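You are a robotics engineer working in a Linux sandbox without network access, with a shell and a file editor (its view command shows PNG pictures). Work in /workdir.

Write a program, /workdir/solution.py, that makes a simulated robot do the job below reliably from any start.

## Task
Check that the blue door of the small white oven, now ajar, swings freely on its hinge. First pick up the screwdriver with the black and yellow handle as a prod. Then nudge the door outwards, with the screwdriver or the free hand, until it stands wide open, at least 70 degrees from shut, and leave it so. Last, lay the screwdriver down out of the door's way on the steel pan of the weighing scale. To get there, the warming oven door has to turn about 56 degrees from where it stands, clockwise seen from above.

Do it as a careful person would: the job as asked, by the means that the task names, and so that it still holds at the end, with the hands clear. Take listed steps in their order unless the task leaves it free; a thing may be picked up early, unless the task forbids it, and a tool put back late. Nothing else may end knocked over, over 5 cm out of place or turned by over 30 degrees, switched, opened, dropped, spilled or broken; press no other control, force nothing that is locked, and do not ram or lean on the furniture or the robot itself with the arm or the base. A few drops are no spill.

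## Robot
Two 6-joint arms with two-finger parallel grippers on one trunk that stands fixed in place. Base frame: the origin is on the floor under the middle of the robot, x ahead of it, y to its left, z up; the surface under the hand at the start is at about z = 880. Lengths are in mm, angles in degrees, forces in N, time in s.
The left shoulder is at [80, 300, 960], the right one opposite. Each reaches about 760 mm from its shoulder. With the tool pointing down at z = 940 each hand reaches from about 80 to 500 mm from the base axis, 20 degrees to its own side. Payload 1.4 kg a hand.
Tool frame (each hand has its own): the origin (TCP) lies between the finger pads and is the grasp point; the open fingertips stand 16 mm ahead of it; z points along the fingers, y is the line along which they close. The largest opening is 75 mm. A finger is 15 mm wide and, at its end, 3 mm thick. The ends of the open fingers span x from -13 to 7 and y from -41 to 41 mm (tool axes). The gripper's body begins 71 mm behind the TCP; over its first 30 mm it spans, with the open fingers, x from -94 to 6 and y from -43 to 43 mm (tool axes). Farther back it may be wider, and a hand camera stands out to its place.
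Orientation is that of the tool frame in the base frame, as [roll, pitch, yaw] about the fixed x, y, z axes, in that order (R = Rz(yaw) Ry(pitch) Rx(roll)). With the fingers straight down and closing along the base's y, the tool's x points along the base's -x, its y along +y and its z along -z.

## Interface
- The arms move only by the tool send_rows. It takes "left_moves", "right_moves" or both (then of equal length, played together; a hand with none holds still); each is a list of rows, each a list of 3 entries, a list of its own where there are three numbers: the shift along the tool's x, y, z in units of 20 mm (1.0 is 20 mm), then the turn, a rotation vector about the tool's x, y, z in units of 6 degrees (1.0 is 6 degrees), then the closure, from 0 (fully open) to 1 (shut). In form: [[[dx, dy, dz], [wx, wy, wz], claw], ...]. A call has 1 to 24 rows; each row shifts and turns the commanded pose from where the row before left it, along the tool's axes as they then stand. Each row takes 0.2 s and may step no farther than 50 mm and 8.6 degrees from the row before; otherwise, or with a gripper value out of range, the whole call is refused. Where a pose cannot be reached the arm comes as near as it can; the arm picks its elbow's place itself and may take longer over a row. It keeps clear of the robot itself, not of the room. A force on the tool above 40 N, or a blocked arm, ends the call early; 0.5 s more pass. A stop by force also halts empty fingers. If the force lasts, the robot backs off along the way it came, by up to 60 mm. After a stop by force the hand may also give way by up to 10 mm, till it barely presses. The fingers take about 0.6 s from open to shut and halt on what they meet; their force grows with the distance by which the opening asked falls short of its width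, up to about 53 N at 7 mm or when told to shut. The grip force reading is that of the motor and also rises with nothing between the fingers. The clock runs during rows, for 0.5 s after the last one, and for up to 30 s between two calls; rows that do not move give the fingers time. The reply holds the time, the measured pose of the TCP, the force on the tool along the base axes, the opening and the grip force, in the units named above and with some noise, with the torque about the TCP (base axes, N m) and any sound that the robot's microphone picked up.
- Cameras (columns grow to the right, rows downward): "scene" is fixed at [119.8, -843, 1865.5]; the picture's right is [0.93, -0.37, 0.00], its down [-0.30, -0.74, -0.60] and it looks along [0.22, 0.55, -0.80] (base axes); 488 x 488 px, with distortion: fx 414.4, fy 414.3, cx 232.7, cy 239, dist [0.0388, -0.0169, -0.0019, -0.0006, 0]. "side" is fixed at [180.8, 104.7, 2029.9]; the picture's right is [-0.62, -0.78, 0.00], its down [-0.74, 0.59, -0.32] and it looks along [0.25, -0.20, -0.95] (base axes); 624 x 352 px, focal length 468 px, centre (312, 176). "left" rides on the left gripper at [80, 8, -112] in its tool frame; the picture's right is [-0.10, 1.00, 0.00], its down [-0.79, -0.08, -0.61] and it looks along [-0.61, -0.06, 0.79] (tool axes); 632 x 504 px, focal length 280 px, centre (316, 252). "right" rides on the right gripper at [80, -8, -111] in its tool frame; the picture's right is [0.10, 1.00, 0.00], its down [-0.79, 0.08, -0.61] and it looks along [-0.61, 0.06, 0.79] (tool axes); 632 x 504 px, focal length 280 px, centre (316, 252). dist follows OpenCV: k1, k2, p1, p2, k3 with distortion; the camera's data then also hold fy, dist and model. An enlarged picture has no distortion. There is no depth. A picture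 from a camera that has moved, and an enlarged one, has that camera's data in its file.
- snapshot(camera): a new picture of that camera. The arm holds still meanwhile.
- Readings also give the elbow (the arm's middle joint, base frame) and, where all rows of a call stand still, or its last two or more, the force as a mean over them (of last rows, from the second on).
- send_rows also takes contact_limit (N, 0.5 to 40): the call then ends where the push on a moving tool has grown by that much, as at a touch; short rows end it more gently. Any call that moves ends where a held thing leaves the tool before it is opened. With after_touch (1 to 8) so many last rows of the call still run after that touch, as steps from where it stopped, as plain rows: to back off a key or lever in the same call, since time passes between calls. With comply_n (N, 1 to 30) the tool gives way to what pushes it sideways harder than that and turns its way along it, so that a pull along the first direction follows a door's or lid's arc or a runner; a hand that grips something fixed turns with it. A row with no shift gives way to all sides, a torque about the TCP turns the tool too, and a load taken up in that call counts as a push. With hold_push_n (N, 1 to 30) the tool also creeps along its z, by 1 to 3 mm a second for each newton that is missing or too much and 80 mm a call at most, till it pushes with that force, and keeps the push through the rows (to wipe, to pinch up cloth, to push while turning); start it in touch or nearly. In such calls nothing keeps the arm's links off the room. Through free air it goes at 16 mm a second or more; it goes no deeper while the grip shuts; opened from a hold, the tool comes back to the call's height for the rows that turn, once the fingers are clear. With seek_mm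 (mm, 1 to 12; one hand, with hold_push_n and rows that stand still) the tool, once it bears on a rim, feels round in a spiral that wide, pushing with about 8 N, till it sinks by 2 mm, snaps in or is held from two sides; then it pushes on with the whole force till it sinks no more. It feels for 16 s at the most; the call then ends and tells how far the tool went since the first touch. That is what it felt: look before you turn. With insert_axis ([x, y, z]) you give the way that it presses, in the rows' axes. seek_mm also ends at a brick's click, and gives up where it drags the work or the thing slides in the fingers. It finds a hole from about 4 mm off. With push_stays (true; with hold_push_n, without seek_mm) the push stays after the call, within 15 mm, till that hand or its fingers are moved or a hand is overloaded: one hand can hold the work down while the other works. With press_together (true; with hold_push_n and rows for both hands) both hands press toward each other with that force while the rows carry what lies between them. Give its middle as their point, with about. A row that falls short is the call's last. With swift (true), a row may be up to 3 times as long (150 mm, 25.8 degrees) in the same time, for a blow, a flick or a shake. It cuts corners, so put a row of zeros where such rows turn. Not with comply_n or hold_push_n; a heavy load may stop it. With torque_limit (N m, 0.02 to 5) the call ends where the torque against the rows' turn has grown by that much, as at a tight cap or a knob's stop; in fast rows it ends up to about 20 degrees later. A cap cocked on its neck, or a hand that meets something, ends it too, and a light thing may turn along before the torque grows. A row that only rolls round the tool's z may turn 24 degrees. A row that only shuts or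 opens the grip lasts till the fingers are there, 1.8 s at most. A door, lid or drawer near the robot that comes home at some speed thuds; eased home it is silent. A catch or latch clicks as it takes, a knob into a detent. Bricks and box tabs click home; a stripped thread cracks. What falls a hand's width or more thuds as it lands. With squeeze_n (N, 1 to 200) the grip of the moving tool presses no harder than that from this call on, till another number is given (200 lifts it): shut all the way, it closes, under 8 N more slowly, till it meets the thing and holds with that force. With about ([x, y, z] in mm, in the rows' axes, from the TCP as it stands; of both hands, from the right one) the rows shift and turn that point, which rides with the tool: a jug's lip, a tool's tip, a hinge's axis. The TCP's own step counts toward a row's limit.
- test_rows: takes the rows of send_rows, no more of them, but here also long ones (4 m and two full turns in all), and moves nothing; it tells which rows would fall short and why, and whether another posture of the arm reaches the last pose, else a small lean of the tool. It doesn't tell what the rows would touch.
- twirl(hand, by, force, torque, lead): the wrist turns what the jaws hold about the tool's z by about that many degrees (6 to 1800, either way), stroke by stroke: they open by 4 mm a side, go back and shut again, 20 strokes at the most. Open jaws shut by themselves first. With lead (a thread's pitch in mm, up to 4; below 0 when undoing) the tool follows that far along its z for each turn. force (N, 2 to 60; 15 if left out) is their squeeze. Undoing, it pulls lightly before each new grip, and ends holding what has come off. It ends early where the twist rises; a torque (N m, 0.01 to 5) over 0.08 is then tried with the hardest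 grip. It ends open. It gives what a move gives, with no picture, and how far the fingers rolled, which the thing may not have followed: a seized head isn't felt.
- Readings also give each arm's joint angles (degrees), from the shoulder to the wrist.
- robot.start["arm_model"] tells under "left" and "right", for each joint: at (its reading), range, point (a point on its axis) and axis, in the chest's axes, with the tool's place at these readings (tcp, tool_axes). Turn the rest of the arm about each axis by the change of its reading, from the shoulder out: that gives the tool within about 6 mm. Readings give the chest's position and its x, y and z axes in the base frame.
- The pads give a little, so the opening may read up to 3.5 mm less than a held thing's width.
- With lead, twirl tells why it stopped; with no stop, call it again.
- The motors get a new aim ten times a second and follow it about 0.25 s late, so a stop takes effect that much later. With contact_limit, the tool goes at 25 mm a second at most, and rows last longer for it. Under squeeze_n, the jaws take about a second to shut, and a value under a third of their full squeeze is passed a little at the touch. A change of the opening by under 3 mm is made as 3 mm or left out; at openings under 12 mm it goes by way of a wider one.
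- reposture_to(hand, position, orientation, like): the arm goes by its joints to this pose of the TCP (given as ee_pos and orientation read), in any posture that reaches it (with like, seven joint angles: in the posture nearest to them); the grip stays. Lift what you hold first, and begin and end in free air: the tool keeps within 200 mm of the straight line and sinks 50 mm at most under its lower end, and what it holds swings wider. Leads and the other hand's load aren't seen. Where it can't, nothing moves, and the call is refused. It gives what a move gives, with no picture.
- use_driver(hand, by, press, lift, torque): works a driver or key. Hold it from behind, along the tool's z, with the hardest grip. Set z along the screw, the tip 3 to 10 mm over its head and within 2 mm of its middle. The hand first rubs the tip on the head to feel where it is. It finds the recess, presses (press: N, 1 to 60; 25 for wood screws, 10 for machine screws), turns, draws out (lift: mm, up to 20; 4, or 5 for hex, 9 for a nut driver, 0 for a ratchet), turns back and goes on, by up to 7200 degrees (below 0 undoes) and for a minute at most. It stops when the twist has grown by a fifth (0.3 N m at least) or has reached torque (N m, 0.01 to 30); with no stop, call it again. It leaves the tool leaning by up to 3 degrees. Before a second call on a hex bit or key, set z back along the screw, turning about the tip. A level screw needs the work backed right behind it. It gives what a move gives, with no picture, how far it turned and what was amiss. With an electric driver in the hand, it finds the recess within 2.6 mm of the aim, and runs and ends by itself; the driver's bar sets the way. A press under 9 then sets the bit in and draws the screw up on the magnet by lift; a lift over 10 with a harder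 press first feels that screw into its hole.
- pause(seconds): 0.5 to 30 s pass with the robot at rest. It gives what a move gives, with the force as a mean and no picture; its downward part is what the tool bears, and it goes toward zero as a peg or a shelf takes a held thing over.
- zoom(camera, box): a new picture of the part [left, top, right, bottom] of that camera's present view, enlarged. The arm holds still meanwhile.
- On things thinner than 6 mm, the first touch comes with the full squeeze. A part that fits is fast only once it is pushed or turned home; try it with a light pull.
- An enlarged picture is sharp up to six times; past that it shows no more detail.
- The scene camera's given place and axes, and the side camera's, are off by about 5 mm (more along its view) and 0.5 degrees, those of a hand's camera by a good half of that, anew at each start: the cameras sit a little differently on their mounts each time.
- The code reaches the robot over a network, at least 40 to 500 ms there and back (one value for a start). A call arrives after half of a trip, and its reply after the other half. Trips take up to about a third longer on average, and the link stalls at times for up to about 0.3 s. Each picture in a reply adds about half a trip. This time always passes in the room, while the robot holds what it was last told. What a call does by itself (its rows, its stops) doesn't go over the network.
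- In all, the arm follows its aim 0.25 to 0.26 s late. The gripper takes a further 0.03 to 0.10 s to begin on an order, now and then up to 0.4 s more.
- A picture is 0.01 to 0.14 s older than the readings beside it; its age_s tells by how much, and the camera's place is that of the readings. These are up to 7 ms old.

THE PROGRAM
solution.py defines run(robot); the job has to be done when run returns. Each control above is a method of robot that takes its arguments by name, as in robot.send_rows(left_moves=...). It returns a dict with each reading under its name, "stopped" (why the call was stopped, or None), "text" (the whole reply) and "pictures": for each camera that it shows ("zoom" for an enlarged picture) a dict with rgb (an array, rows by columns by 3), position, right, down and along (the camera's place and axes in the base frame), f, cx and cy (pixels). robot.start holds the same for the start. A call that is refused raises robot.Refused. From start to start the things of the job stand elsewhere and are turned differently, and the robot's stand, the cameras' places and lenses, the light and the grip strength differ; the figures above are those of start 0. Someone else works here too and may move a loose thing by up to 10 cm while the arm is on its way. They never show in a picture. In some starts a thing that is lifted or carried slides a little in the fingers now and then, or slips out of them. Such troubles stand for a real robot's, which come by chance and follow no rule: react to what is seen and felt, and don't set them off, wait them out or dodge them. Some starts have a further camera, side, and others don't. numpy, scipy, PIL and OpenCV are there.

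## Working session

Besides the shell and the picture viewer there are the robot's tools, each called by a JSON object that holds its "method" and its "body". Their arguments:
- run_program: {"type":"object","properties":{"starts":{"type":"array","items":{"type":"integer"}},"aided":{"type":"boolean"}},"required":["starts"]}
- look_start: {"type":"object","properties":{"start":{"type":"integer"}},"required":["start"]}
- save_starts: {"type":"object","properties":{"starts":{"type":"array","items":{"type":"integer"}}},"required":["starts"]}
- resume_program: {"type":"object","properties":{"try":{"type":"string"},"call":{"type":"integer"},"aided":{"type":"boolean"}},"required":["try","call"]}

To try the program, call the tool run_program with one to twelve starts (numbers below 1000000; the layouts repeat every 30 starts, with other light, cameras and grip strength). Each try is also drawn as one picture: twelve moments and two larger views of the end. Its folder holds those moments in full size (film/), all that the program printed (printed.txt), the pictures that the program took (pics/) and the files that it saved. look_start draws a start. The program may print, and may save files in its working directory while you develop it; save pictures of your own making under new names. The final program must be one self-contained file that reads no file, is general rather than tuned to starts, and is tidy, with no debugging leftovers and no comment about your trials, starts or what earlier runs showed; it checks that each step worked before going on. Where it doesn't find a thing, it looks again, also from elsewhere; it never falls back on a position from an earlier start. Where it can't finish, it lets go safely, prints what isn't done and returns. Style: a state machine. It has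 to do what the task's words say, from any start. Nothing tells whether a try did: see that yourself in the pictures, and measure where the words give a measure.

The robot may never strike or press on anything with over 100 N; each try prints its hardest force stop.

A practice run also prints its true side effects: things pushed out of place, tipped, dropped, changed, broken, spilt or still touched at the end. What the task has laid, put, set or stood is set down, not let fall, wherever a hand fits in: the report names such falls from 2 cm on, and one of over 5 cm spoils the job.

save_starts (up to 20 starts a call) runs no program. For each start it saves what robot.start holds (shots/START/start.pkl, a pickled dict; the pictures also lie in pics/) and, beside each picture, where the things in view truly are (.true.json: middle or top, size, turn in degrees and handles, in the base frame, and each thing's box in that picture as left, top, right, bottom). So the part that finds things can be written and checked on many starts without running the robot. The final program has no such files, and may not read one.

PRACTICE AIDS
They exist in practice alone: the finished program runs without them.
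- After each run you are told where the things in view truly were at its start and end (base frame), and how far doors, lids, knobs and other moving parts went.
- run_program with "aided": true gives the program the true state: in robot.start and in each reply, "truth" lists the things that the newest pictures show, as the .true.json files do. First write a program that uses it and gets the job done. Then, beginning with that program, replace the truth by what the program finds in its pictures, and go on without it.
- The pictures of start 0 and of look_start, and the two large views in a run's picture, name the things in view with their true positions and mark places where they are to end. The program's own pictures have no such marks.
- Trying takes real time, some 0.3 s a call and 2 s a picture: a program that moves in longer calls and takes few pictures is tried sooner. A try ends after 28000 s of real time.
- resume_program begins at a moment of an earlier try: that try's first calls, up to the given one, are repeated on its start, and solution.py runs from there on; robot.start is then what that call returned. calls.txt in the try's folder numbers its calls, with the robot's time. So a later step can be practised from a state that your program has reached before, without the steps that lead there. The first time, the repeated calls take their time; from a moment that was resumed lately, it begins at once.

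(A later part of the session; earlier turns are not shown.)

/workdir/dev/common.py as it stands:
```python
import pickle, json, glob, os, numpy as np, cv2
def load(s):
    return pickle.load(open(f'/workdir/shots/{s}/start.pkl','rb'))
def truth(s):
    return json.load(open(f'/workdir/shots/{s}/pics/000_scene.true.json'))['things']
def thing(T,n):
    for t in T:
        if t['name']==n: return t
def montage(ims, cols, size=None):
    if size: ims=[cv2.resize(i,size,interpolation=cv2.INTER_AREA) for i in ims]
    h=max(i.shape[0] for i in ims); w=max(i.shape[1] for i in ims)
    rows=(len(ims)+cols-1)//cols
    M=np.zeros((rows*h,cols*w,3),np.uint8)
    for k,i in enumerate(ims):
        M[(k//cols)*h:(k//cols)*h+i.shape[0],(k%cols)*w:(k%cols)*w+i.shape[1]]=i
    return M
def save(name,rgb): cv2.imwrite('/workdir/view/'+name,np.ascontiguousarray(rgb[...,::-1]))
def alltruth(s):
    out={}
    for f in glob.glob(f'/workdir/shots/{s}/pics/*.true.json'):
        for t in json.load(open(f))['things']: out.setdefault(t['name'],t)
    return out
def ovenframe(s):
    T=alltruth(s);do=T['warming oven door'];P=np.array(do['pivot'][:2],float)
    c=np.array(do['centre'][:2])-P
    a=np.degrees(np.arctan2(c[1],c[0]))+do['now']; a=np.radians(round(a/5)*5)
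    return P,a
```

View /workdir/view/m.png

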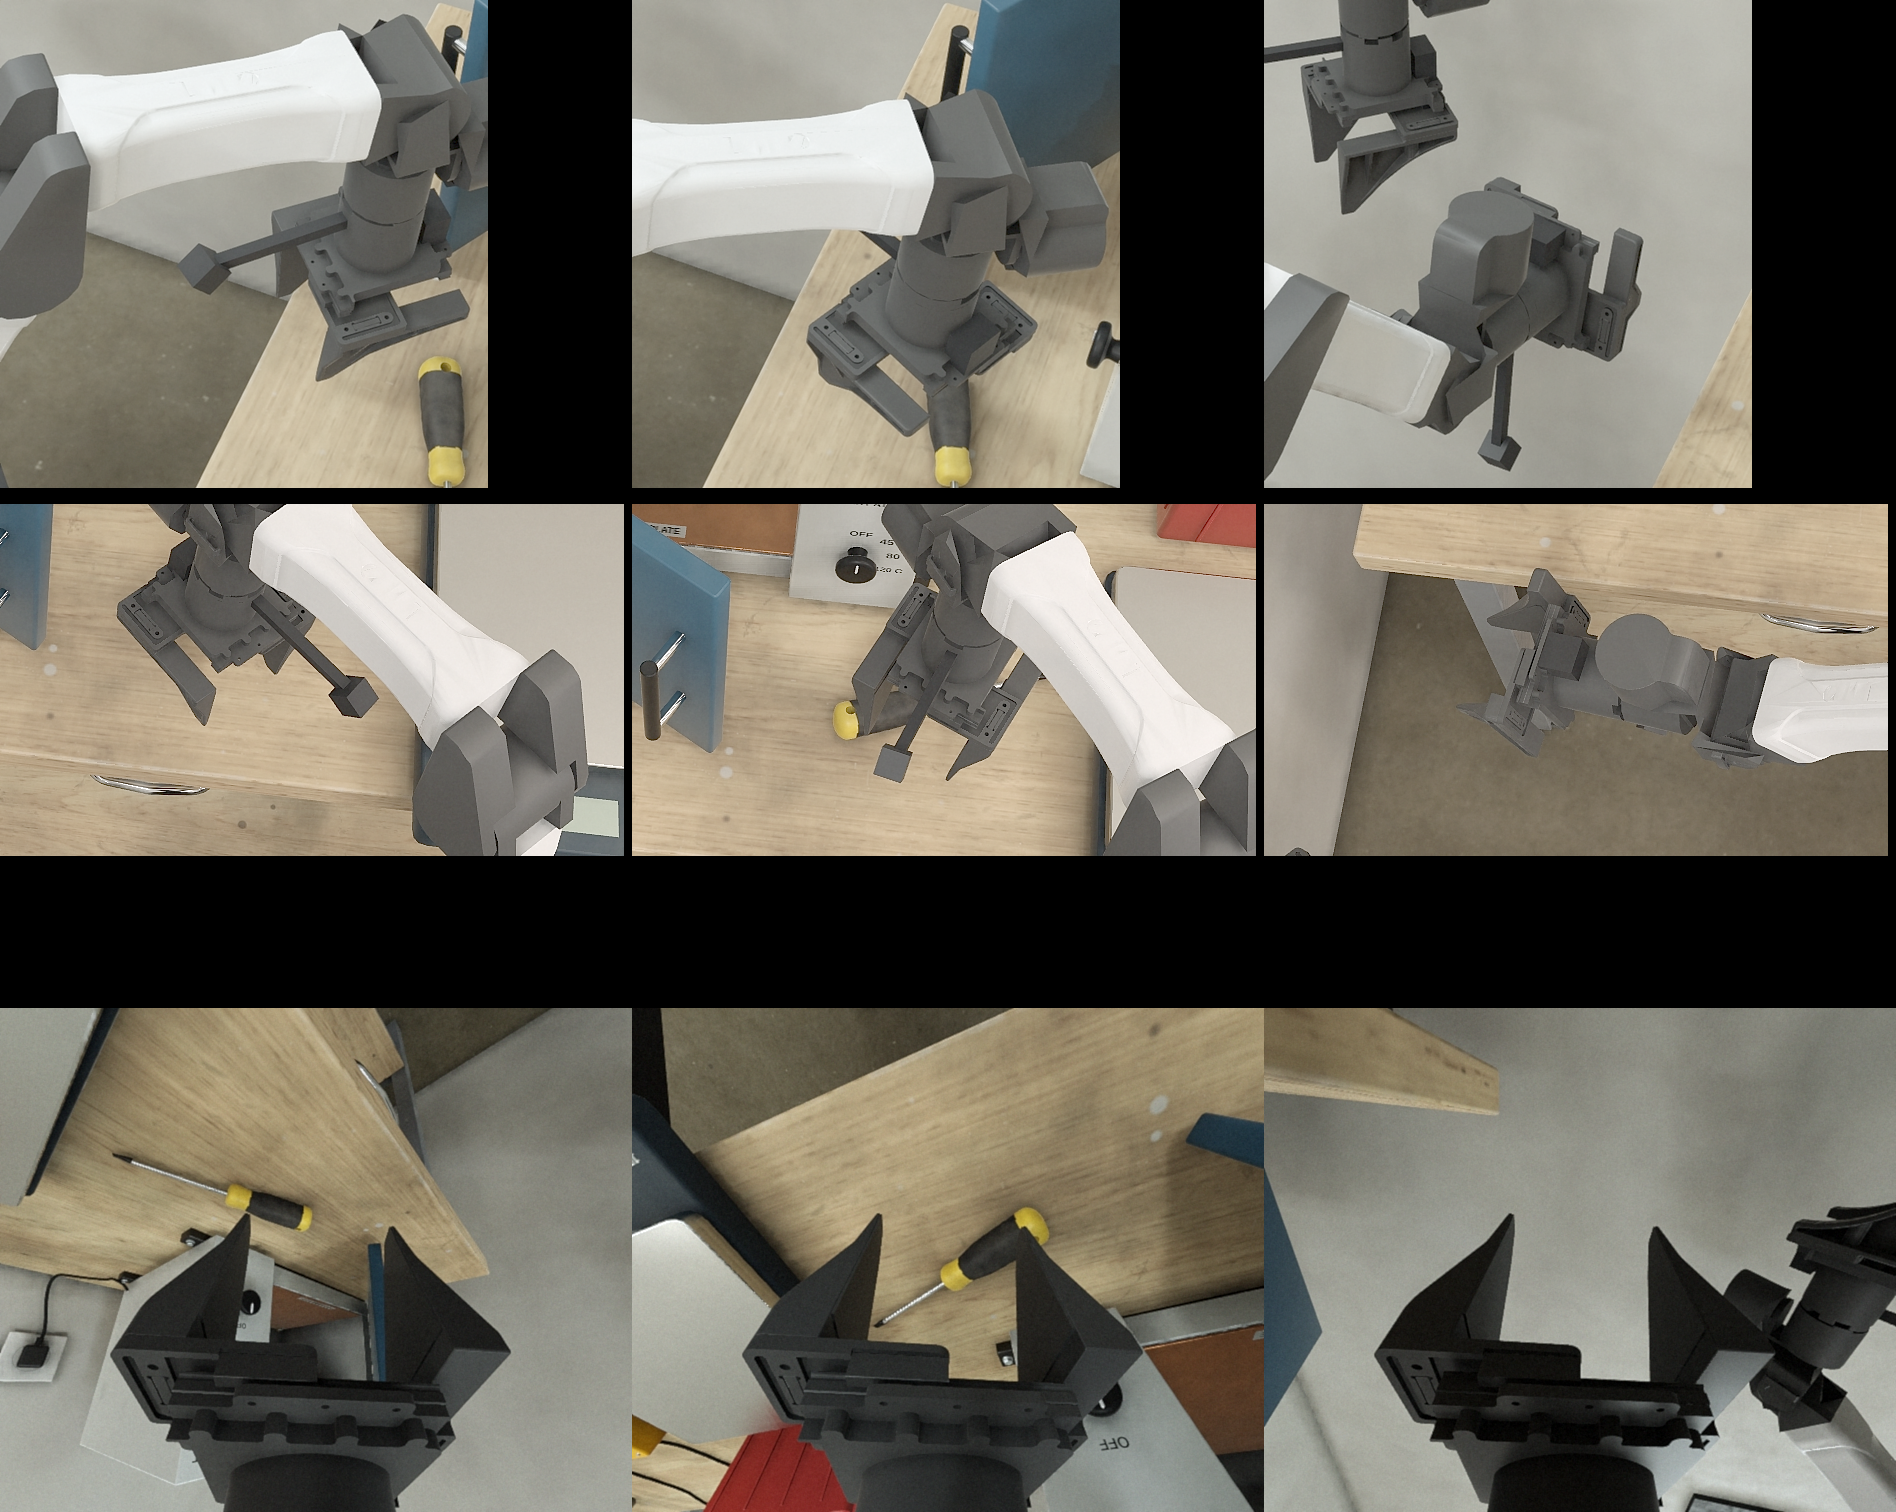

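```bash
cd /workdir/dev
cat > meas.py <<'E'
from common import *
np.set_printoptions(precision=1,suppress=True,linewidth=200)
L=pickle.load(open('../runs/003_start12/log.pkl','rb'))
def bp(c,u,v,z):
    d=c['along']+c['right']*(u-c['cx'])/c['f']+c['down']*(v-c['cy'])/c['f'];return c['position']+d*(z-c['position'][2])/d[2]
P,a=ovenframe(12);U=np.array([np.cos(a),np.sin(a)]);N=np.array([U[1],-U[0]])
f=lambda p:np.array([(p[:2]-P)@U,(p[:2]-P)@N,p[2]])
c=L[0][1]['pictures']['zoom']
for n,u,v,z in [('bl',30,69,1180),('br',352,0,1180),('fr',438,146,1180),('fl',75,231,1180),('colbr',439,305,895),('colbl',369,324,895),('dtl',77,240,1180),('dtro',359,275,1180),('dtri',359,263,1180),('dbro',372,421,895),('dbl',130,392,895),('htop',331,345,1095),('hbot',337,409,975),('dial',405,280,985)]:
    print(n,f(bp(c,u,v,z)))
c=L[1][1]['pictures']['zoom']
im=c['rgb'];print(c['f'])
for n,u,v,z in [('butt',75,388,895),('cap',107,362,895),('collar0',200,302,895),('collar1',238,275,895),('tip0',365,190,893),('tip',389,179,893),('edge',60,482,880),('edge',480,332,880)]:
    print(n,f(bp(c,u,v,z)),bp(c,u,v,z))
c=L[3][1]['pictures']['zoom']
for n,u,v,z in [('pan',115,176,930),('pan',345,116,930),('pan',468,287,930),('pan',215,358,930)]:
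    print(n,f(bp(c,u,v,z)))
c=load(12)['pictures']['scene']
for n,u,v,z in [('benchcorner',83,279,880),('plate',300,485,900),('wallfloor',45,265,0),('wallfloor',100,485,0)]:
    print(n,f(bp(c,u,v,z)),bp(c,u,v,z))
c=load(1)['pictures']['side'];c2=load(1)['pictures']['scene']
def ray(c,u,v):
    d=c['along']+c['right']*(u-c['cx'])/c['f']+c['down']*(v-c['cy'])/c['f'];return d/np.linalg.norm(d)
def tri(obs):
    A=0;b=0
    for c,u,v in obs:
        d=ray(c,u,v);M=np.eye(3)-np.outer(d,d);A=A+M;b=b+M@c['position']
    return np.linalg.solve(A,b)
print(tri([(load(0)['pictures']['side'],487,202),(load(0)['pictures']['scene'],196,363),(load(6)['pictures']['scene'],1165-976-0,829-488)][:1]+[(load(5)['pictures']['side'],1418-1248,481-352),(load(2)['pictures']['side'],1727-1248,237)]))
print(tri([(load(0)['pictures']['side'],544,274),(load(0)['pictures']['scene'],90,388),(load(4)['pictures']['scene'],42,856-488),(load(6)['pictures']['scene'],997-976,851-488)]))
E
python3 meas.py
```

```text
bl [   7.6 -313.5 1180. ]
br [ 442.8 -297.6 1180. ]
fr [ 440.5   27.5 1180. ]
fl [   0.9    5.6 1180. ]
colbr [437.6  23.3 895. ]
colbl [333.1  19.3 895. ]
dtl [   0.1   21.  1180. ]
dtro [ 279.2  195.5 1180. ]
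dtri [ 285.4  177.9 1180. ]
dbro [279.  182.3 895. ]
dbl [ -6.2  11.8 895. ]
htop [ 233.6  207.9 1095. ]
hbot [229.5 207.1 975. ]
dial [382.9  42.1 985. ]
3094.9
butt [363.4 233.3 895. ] [ 496.1 -190.   895. ]
cap [383.8 224.5 895. ] [ 487.9 -210.7  895. ]
collar0 [440.8 207.4 895. ] [ 459.6 -263.   895. ]
collar1 [465.2 198.9 895. ] [ 448.4 -286.3  895. ]
tip0 [548.3 171.1 893. ] [ 409.3 -364.7  893. ]
tip [562.8 169.1 893. ] [ 400.5 -376.3  893. ]
edge [339.5 272.7 880. ] [ 485.1 -145.2  880. ]
edge [567.9 267.7 880. ] [ 327.2 -310.3  880. ]
pan [629.7 -37.9 930. ]
pan [907.7 -27.  930. ]
pan [896.5 247.7 930. ]
pan [613.9 233.9 930. ]
benchcorner [-27.7 272.8 880. ] [744.7 114.5 880. ]
plate [255.9 912.7 900. ] [ 91.7 366.4 900. ]
wallfloor [-213.8 -436.7    0. ] [1378.  -255.6    0. ]
wallfloor [-225.   525.1    0. ] [705.8 432.4   0. ]
[ 148.1 -447.   815.1]
[ -71.1 -427.1  870.7]
```

```bash
cd /workdir/dev; cat > meas2.py <<'E'
from common import *
L=pickle.load(open('../runs/003_start12/log.pkl','rb'))
c=L[1][1]['pictures']['zoom']
def bp(c,u,v,z):
    d=c['along']+c['right']*(u-c['cx'])/c['f']+c['down']*(v-c['cy'])/c['f'];return c['position']+d*(z-c['position'][2])/d[2]
def proj(c,P):
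    d=P-c['position'];z=d@c['along'];return np.stack([c['cx']+c['f']*(d@c['right'])/z,c['cy']+c['f']*(d@c['down'])/z],-1)
tip=bp(c,385,183,895);mid=bp(c,98,368,895);d=tip-mid;d/=np.linalg.norm(d)
v=mid-c['position'];e=np.cross(d,v);e/=np.linalg.norm(e);print('view.axis',v@d/np.linalg.norm(v))
S,T=np.meshgrid(np.arange(-230,10,1/6),np.arange(-25,25,1/6))
uv=proj(c,tip+S[...,None]*d+T[...,None]*e).astype(np.float32)
im=cv2.remap(c['rgb'],uv[...,0],uv[...,1],cv2.INTER_CUBIC)
for s in range(-230,10,10):
    x=(s+230)*6;cv2.line(im,(x,0),(x,25),(255,0,0),1);cv2.putText(im,str(s+214),(x+2,22),0,0.45,(255,0,0),1)
for t in range(-20,25,5): cv2.line(im,(0,(t+25)*6),(40,(t+25)*6),(255,0,0),1)
save('m.png',im)
g=im.astype(int)
for s in range(0,214,4):
    col=g[30:,(s-214+230)*6];m=(col.sum(1)<260)|((col[:,0]-col[:,2])>0.62*col[:,0]);i=np.nonzero(m)[0]
    if len(i): print(s,'%.1f %.1f'%((i[0]+30)/6-25,(i[-1]+30)/6-25),col[120],end=' | ')
E
python3 meas2.py
```

```text
view.axis 0.37184375273000864
12 -8.0 5.8 [193 157  53] | 16 -14.7 13.0 [206 170  54] | 20 -17.0 15.7 [233 200  64] | 24 -16.5 15.8 [250 219  84] | 28 -16.5 15.8 [254 232 122] | 32 -17.0 16.5 [254 226 106] | 36 -16.8 16.3 [254 229 108] | 40 -17.0 16.8 [87 79 67] | 44 -16.8 16.3 [92 84 70] | 48 -17.0 16.7 [85 79 66] | 52 -16.7 16.5 [92 83 70] | 56 -16.3 16.5 [86 79 68] | 60 -16.7 16.7 [83 78 66] | 64 -16.3 16.3 [79 72 62] | 68 -16.2 16.3 [73 68 60] | 72 -15.8 16.0 [76 71 60] | 76 -15.2 15.5 [79 73 63] | 80 -14.3 14.8 [73 68 58] | 84 -13.5 14.0 [79 72 64] | 88 -12.7 13.2 [72 66 58] | 92 -11.0 10.8 [74 66 57] | 96 -12.3 12.5 [185 165  90] | 100 -12.8 13.2 [255 231 110] | 104 -12.5 13.7 [255 230 110] | 108 -12.0 11.7 [252 223 106] | 112 -9.8 10.0 [255 235 113] | 116 -2.8 1.3 [246 216  87] | 120 -1.0 -0.2 [170 162 153] |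 124 -0.8 -0.2 [165 159 146] | 128 -0.7 -0.2 [138 130 116] | 132 -0.8 -0.2 [134 128 117] | 136 -0.5 -0.2 [126 114 100] | 140 -0.5 -0.2 [123 115  97] | 144 -0.2 -0.2 [111 103  84] | 152 -0.3 0.0 [98 86 68] | 164 -0.2 -0.2 [108  94  73] | 168 -0.2 0.0 [96 82 60] | 172 -0.5 0.2 [79 66 45] | 184 -0.2 0.3 [87 73 49] | 188 0.2 0.3 [109  90  63] | 192 0.0 0.5 [84 67 41] | 200 -1.5 4.8 [109  95  72] | 204 -1.5 5.0 [45 39 30] | 208 -1.3 4.7 [64 60 51] | 212 -0.8 4.5 [45 36 28] | 
```

View /workdir/view/m.png

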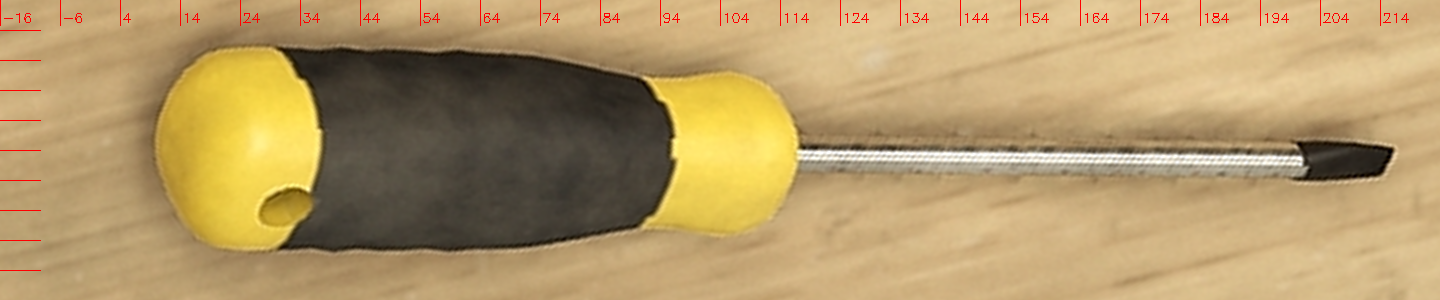

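```bash
mkdir -p /workdir/dev/src; cd /workdir/dev/src; cat > a_geometry.py <<'E'
"""Opens the oven door with the screwdriver as a prod, then lays the screwdriver on the scale.

Lengths are in mm and angles in degrees, in the robot's base frame. The oven, its door, the scale
and the screwdriver are found by fitting their shapes to the pictures. Every motion is planned
against these shapes, and a state machine (class Job) checks each step before it takes the next.
"""
from collections import namedtuple

import cv2
import numpy as np
from scipy.spatial.transform import Rotation

# ------------------------------------------------------------------------------------ geometry

BENCH_Z = 880.0
UP = np.array([0.0, 0.0, 1.0])


def turn(axis, degrees):
    """Rotation matrices about the coordinate axis 0, 1 or 2, for any array of angles."""
    a = np.radians(np.asarray(degrees, float))
    i, j = (axis + 1) % 3, (axis + 2) % 3
    m = np.zeros(a.shape + (3, 3))
    m[..., axis, axis] = 1.0
    m[..., i, i] = m[..., j, j] = np.cos(a)
    m[..., j, i] = np.sin(a)
    m[..., i, j] = -np.sin(a)
    return m


def spin(rotation_vector):
    return Rotation.from_rotvec(rotation_vector, degrees=True).as_matrix()


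def spin_of(matrix):
    return Rotation.from_matrix(matrix).as_rotvec(degrees=True)


def apply(matrix, vector):
    return (matrix @ np.asarray(vector, float)[..., None])[..., 0]


def norm(vector):
    return np.linalg.norm(vector, axis=-1)


def unit(vector):
    return vector / (norm(vector)[..., None] + 1e-12)


def wrap(degrees):
    return (np.asarray(degrees) + 180.0) % 360.0 - 180.0


def bearing(vector):
    return np.degrees(np.arctan2(vector[..., 1], vector[..., 0]))


def grid(*axes):
    """All combinations of the given values, one to a row."""
    return np.stack(np.meshgrid(*axes, indexing="ij"), -1).reshape(-1, len(axes)).astype(float)


class Frame:
    """A place and an orientation; either may be a whole array of them."""

    def __init__(self, origin, axes):
        self.origin, self.axes = np.asarray(origin, float), np.asarray(axes, float)

    @staticmethod
    def level(x, y, yaw, z=0.0):
        return Frame(np.stack(np.broadcast_arrays(x, y, z), -1), turn(2, yaw))

    def __getitem__(self, index):
        return Frame(self.origin[index], self.axes[index])

    def __matmul__(self, other):
        return Frame(self.origin + apply(self.axes, other.origin), self.axes @ other.axes)

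    def inverse(self):
        back = np.swapaxes(self.axes, -1, -2)
        return Frame(-apply(back, self.origin), back)

    def moved(self, shift):
        return Frame(self.origin + shift, self.axes)

    def outward(self, points):
        return np.asarray(points, float) @ np.swapaxes(self.axes, -1, -2) + self.origin[..., None, :]

    def inward(self, points):
        return (points - self.origin) @ self.axes


BASE = Frame(np.zeros(3), np.eye(3))


class Box:
    """A box that spans the ranges x, y and z of a frame."""

    def __init__(self, frame, x, y, z):
        self.frame = frame
        self.low, self.high = np.array([x, y, z], float).T

    def corners(self):
        return self.frame.outward(grid(*zip(self.low, self.high)))

    def distance(self, points):
        """Signed distance: negative inside."""
        p = self.frame.inward(points)
        d = np.maximum(self.low - p, p - self.high)
        return norm(np.maximum(d, 0.0)) + np.minimum(d.max(-1), 0.0)

    def hides(self, points, eye):
        """Whether the box stands between the eye and each point."""
        start = self.frame.inward(eye)
        way = self.frame.inward(points) - start + 1e-9
        a, b = (self.low + 1.0 - start) / way, (self.high - 1.0 - start) / way
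        enter, leave = np.minimum(a, b).max(-1), np.maximum(a, b).min(-1)
        return (enter < leave) & (enter < 1.0) & (leave > 0.0)


def beads(start, end, radius, count):
    """A row of spheres, each given as x, y, z and radius."""
    return np.column_stack([np.linspace(start, end, count), np.linspace(*np.broadcast_to(radius, 2), count)])


E
cat > b_arm.py <<'E'
# ------------------------------------------------------------------------------------- the arms

FULL_OPENING = 75.0
SHOULDER_OUT, UPPER_ARM, FOREARM, WRIST = 20.0, 264.0, np.array([245.0, 0.0, 60.0]), 74.0
TCP_FROM_WRIST = np.array([44.0, 0.0, 166.3])
TOOL_AXES = np.array([[0.0, 0.0, 1.0], [0.0, 1.0, 0.0], [-1.0, 0.0, 0.0]])
PLATE = Box(BASE, (-100, 100), (-420, 420), (850, 875))
MAST = beads((-60, 0, 900), (-60, 0, 1500), 35, 13)


class Arm:
    """Kinematics and a sphere model of one arm. Joint angles count as on the right arm."""

    def __init__(self, name, start):
        self.name = name
        self.side = 1.0 if name == "left" else -1.0
        self.foot = np.array([60.0, 300.0 * self.side, 960.0])
        ranges = np.delete(np.array(start["arm_model"][name]["range"], float), 2, 0)
        self.low, self.high = np.sort([self.mirrored(end) for end in ranges.T], 0)
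        self.camera = self.tool_in(start).inward(np.asarray(start["pictures"][name]["position"]))

    def mirrored(self, angles):
        if self.side < 0:
            return np.array(angles, float)
        return np.array([-1, 1, 1, 1, -1, -1]) * angles + np.array([0, 0, 0, 0, 180.0, 0])

    def joints_in(self, reply):
        return self.mirrored(np.delete(np.array(reply[self.name + "_joint angles"], float), 2))

    def tool_in(self, reply):
        axes = Rotation.from_euler("xyz", reply[self.name + "_orientation"], degrees=True).as_matrix()
        return Frame(reply[self.name + "_ee_pos"], axes)

    def links(self, q):
        """Frames of the upper arm, the forearm, the wrist and the tool."""
        plane = turn(2, q[..., 0])
        upper = Frame(self.foot + SHOULDER_OUT * plane[..., 0], plane @ turn(1, q[..., 1]))
        fore = upper @ Frame(UPPER_ARM * UP, turn(1, q[..., 2] - 90.0))
        wrist = fore @ Frame(FOREARM, turn(1, q[..., 3]))
        hand = turn(2, 90.0 - q[..., 4]) @ turn(0, q[..., 5]) @ TOOL_AXES
        tool = wrist @ Frame(np.array([WRIST, 0.0, 0.0]) + apply(hand, TCP_FROM_WRIST), hand)
        return upper, fore, wrist, tool

    def tool(self, q):
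        return self.links(q)[-1]

    def solve(self, tool):
        """Joint angles for tool poses, and the reach that is left over (negative: out of reach)."""
        centre = tool.origin - apply(tool.axes, TCP_FROM_WRIST) - self.foot
        q1 = bearing(centre)
        axes = turn(2, -q1) @ tool.axes
        pitch = np.degrees(np.arctan2(-axes[..., 2, 2], axes[..., 0, 2]))
        q5 = 90.0 - np.degrees(np.arcsin(np.clip(axes[..., 1, 2], -1.0, 1.0)))
        rest = turn(2, q5 - 90.0) @ turn(1, -pitch) @ axes @ TOOL_AXES.T
        q6 = np.degrees(np.arctan2(rest[..., 2, 1], rest[..., 1, 1]))
        out = norm(centre[..., :2]) - SHOULDER_OUT - WRIST * np.cos(np.radians(pitch))
        up = centre[..., 2] + WRIST * np.sin(np.radians(pitch))
        span, fore = np.hypot(out, up), norm(FOREARM)
        bend = np.arccos(np.clip((span ** 2 - UPPER_ARM ** 2 - fore ** 2) / (2 * UPPER_ARM * fore), -1, 1))
        q2 = np.degrees(np.arctan2(out, up) - np.arctan2(fore * np.sin(bend), UPPER_ARM + fore * np.cos(bend)))
        q3 = np.degrees(bend + np.arctan2(FOREARM[2], FOREARM[0]))
        q4 = wrap(pitch - q2 - q3 + 90.0)
        return np.stack([q1, q2, q3, q4, q5, q6], -1), UPPER_ARM + fore - span

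    def leeway(self, q):
        """How far the nearest joint is from its limit."""
        return np.minimum(q - self.low, self.high - q).min(-1)

    def finger_spheres(self, opening):
        half = opening / 2
        one = np.vstack([beads((0, half + 2, 13), (-2, half + 4, -2), (4, 7), 3),
                         beads((-7, half + 2, 11), (-14, half + 5, -4), (4, 7), 2),
                         beads((-5, half + 8, -16), (-8, half + 19, -50), (10, 15), 3),
                         beads((-24, half + 9, -22), (-42, half + 13, -40), (11, 13), 2),
                         beads((-12, half + 18, -62), (-74, half + 18, -62), 15, 4)])
        return np.vstack([one, one * [1, -1, 1, 1]])

    def hand_spheres(self):
        body = np.column_stack([grid((-76, -44, -12), (-27, 0, 27), (-84,)), np.full(9, 22.0)])
        return np.vstack([body, beads((-44, 0, -110), (-44, 0, -170), 33, 3), [[-82, 0, -110, 20]],
                          beads((0, self.camera[1], -125), self.camera * [0.65, 1, 1] - 8 * UP, 10, 4),
                          [[*(self.camera + [8, 0, -10]), 21]]])

    def spheres(self, q, opening):
        """Centres and radii of the spheres that cover the arm: links first, then hand and fingers."""
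        parts = (beads((0, 0, 0), (0, 0, UPPER_ARM), 45, 6),
                 np.vstack([[[25, 0, 45, 45]], beads((70, 0, 60), FOREARM, 38, 6)]),
                 beads((40, 0, 0), (WRIST, 0, 0), 40, 2),
                 beads((WRIST, 0, 45), (WRIST, 0, 62), 38, 2),
                 np.vstack([self.hand_spheres(), self.finger_spheres(opening)]))
        upper, fore, wrist, tool = self.links(q)
        centres = [frame.outward(part[:, :3]) for frame, part in zip((upper, fore, wrist, wrist, tool), parts)]
        return np.concatenate(centres, -2), np.concatenate([part[:, 3] for part in parts])


E
cd ..; cat > lib.py <<'E'
import glob,os
from common import *
def source(upto='z'):
    return ''.join(open(f).read() for f in sorted(glob.glob('/workdir/dev/src/*.py')) if os.path.basename(f)[0]<=upto)
_s=source();open('/workdir/dev/_all.py','w').write(_s)
from _all import *
np.set_printoptions(precision=1,suppress=True,linewidth=200)
E
cat > t_kin.py <<'E'
from lib import *
for s in [0,12,5]:
    d=load(s)
    for h in ['left','right']:
        a=Arm(h,d);q=a.joints_in(d);t=a.tool_in(d);f=a.tool(q)
        print(h,q,a.solve(t),f.origin-t.origin,spin_of(f.axes@t.axes.T),a.low,a.high,a.camera)
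q=np.random.uniform([-90,-60,20,-80,10,-110],[90,100,170,80,170,110],(10000,6));t=a.tool(q);q2,_=a.solve(t);ok=np.abs(q-q2).max(1)<1e-3;print(ok.mean())
L=pickle.load(open('../runs/004_start0/log.pkl','rb'));a=Arm('right',load(0));ims=[]
for i in [2,5,10,3,6,11]:
    r=L[i][1];c=r['pictures']['zoom'];im=(255*(c['rgb']/255.)**0.6).astype(np.uint8).copy()
    C,R=a.spheres(a.joints_in(r),75);dd=C-c['position'];z=dd@c['along'];m=np.zeros(im.shape[:2],np.uint8)
    for p,zz,rr in zip(dd,z,R): cv2.circle(m,(int(c['cx']+c['f']*(p@c['right'])/zz),int(c['cy']+c['f']*(p@c['down'])/zz)),int(c['f']*rr/zz),1,-1)
    cv2.drawContours(im,cv2.findContours(m,cv2.RETR_LIST,cv2.CHAIN_APPROX_NONE)[0],-1,(255,0,0),1);ims.append(im)
save('m.png',cv2.resize(montage(ims,3),None,fx=.75,fy=.75,interpolation=cv2.INTER_AREA))
E
python3 t_kin.py
```

```text
left [ 0.1 26.6 93.1 59.7 90.5  0.3] (array([ 0.1, 26.6, 93.1, 59.7, 90.5,  0.3]), np.float64(118.77550086730469)) [-0.1 -0.1  0.2] [ 0. -0.  0.] [-173.  -88.    2.  -88.    2. -118.] [148. 118. 175.  88. 178. 118.] [  79.     7.8 -112.1]
right [-53.4   2.2 102.4  76.2  89.8 -53.2] (array([-53.4,   2.2, 102.4,  76.3,  89.8, -53.3]), np.float64(146.64699835994207)) [ 0.2  0.  -0.1] [-0.  -0.1 -0.1] [-148.  -88.    2.  -88.    2. -118.] [173. 118. 175.  88. 178. 118.] [  80.1   -6.5 -111.8]
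left [  0.  -51.4 163.2  27.2  89.1  15.3] (array([ -0. , -51.4, 163.1,  27.2,  89.1,  15.3]), np.float64(379.41565089671167)) [-0.3  0.  -0.5] [-0.   0.1  0. ] [-173.  -88.    2.  -88.    2. -118.] [148. 118. 175.  88. 178. 118.] [  79.1    9.  -110.8]
right [  0.8 -50.9 163.4  28.9  87.8 -16. ] (array([  0.7, -50.9, 163.3,  28.9,  87.7, -16.1]), np.float64(380.23042839314945)) [-0.2 -0.  -0.5] [-0.   0.1 -0.1] [-148.  -88.    2.  -88.    2. -118.] [173. 118. 175.  88. 178. 118.] [  78.5   -7.  -109.6]
left [-0.3 26.7 93.2 60.  89.6  0.3] (array([-0.3, 26.8, 93.1, 60. , 89.6,  0.3]), np.float64(118.92944292440455)) [-0.3 -0.3  0.2] [0. 0. 0.] [-173.  -88.    2.  -88.    2. -118.] [148. 118. 175.  88. 178. 118.] [  80.2    6.8 -112.2]
right [-0.2 26.7 93.4 59.8 89.5 -0.2] (array([-0.2, 26.8, 93.3, 59.8, 89.5, -0.2]), np.float64(119.50973806083357)) [-0.3  0.3  0.3] [-0. -0. -0.] [-148.  -88.    2.  -88.    2. -118.] [173. 118. 175.  88. 178. 118.] [  79.    -7.5 -112.1]
0.8807Traceback (most recent call last):
  File "/workdir/dev/t_kin.py", line 11, in <module>
    C,R=a.spheres(a.joints_in(r),75);dd=C-c['position'];z=dd@c['along'];m=np.zeros(im.shape[:2],np.uint8)
                  ~~~~~~~~~~~^^^
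  File "/workdir/dev/_all.py", line 154, in joints_in
    return self.mirrored(np.delete(np.array(reply[self.name + "_joint angles"], float), 2))
                                            ~~~~~^^^^^^^^^^^^^^^^^^^^^^^^^^^^^
KeyError: 'right_joint angles'
```

View /workdir/view/m.png

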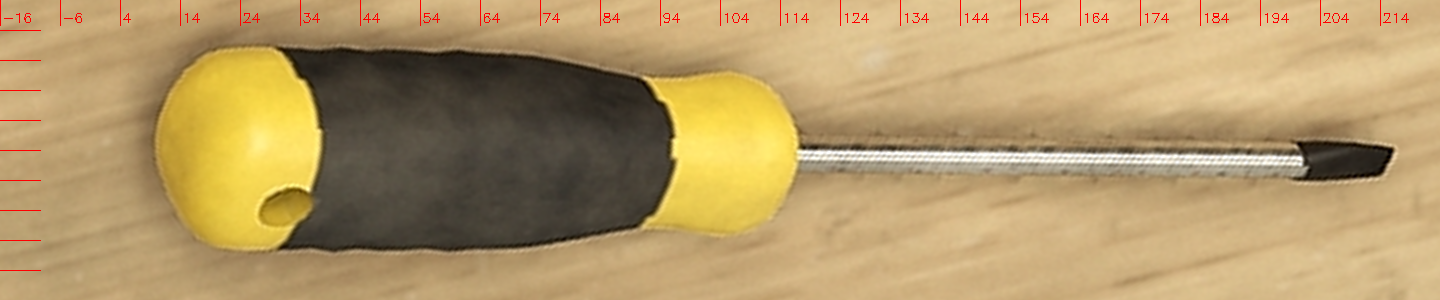

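```bash
cd /workdir/dev; python3 - <<'E'
import pickle
L=pickle.load(open('../runs/004_start0/log.pkl','rb'))
print(list(L[1][1]),L[1][1]['text'][:300]);print(list(L[2][1]))
E
sed -i 's/^for i in \[2,5,10,3,6,11\]:/for i,qq in zip([2,5,10,3,6,11],[[-0.1,24.5,73.7,81.3,89.8,-0.2],[-10.1,27.3,70.1,82.6,90.3,59.4],[37.8,28.2,112.9,-40.9,93.4,0.7]]*2):/; s/a.spheres(a.joints_in(r),75)/a.spheres(np.array(qq),75)/' t_kin.py; python3 t_kin.py >/dev/null
```

```text
['stopped', 'text', 'taken', 'truth', 'pictures'] taken
['stopped', 'text', '3.49 times; it has an f, cx and cy of its own', 'truth', 'pictures']
```

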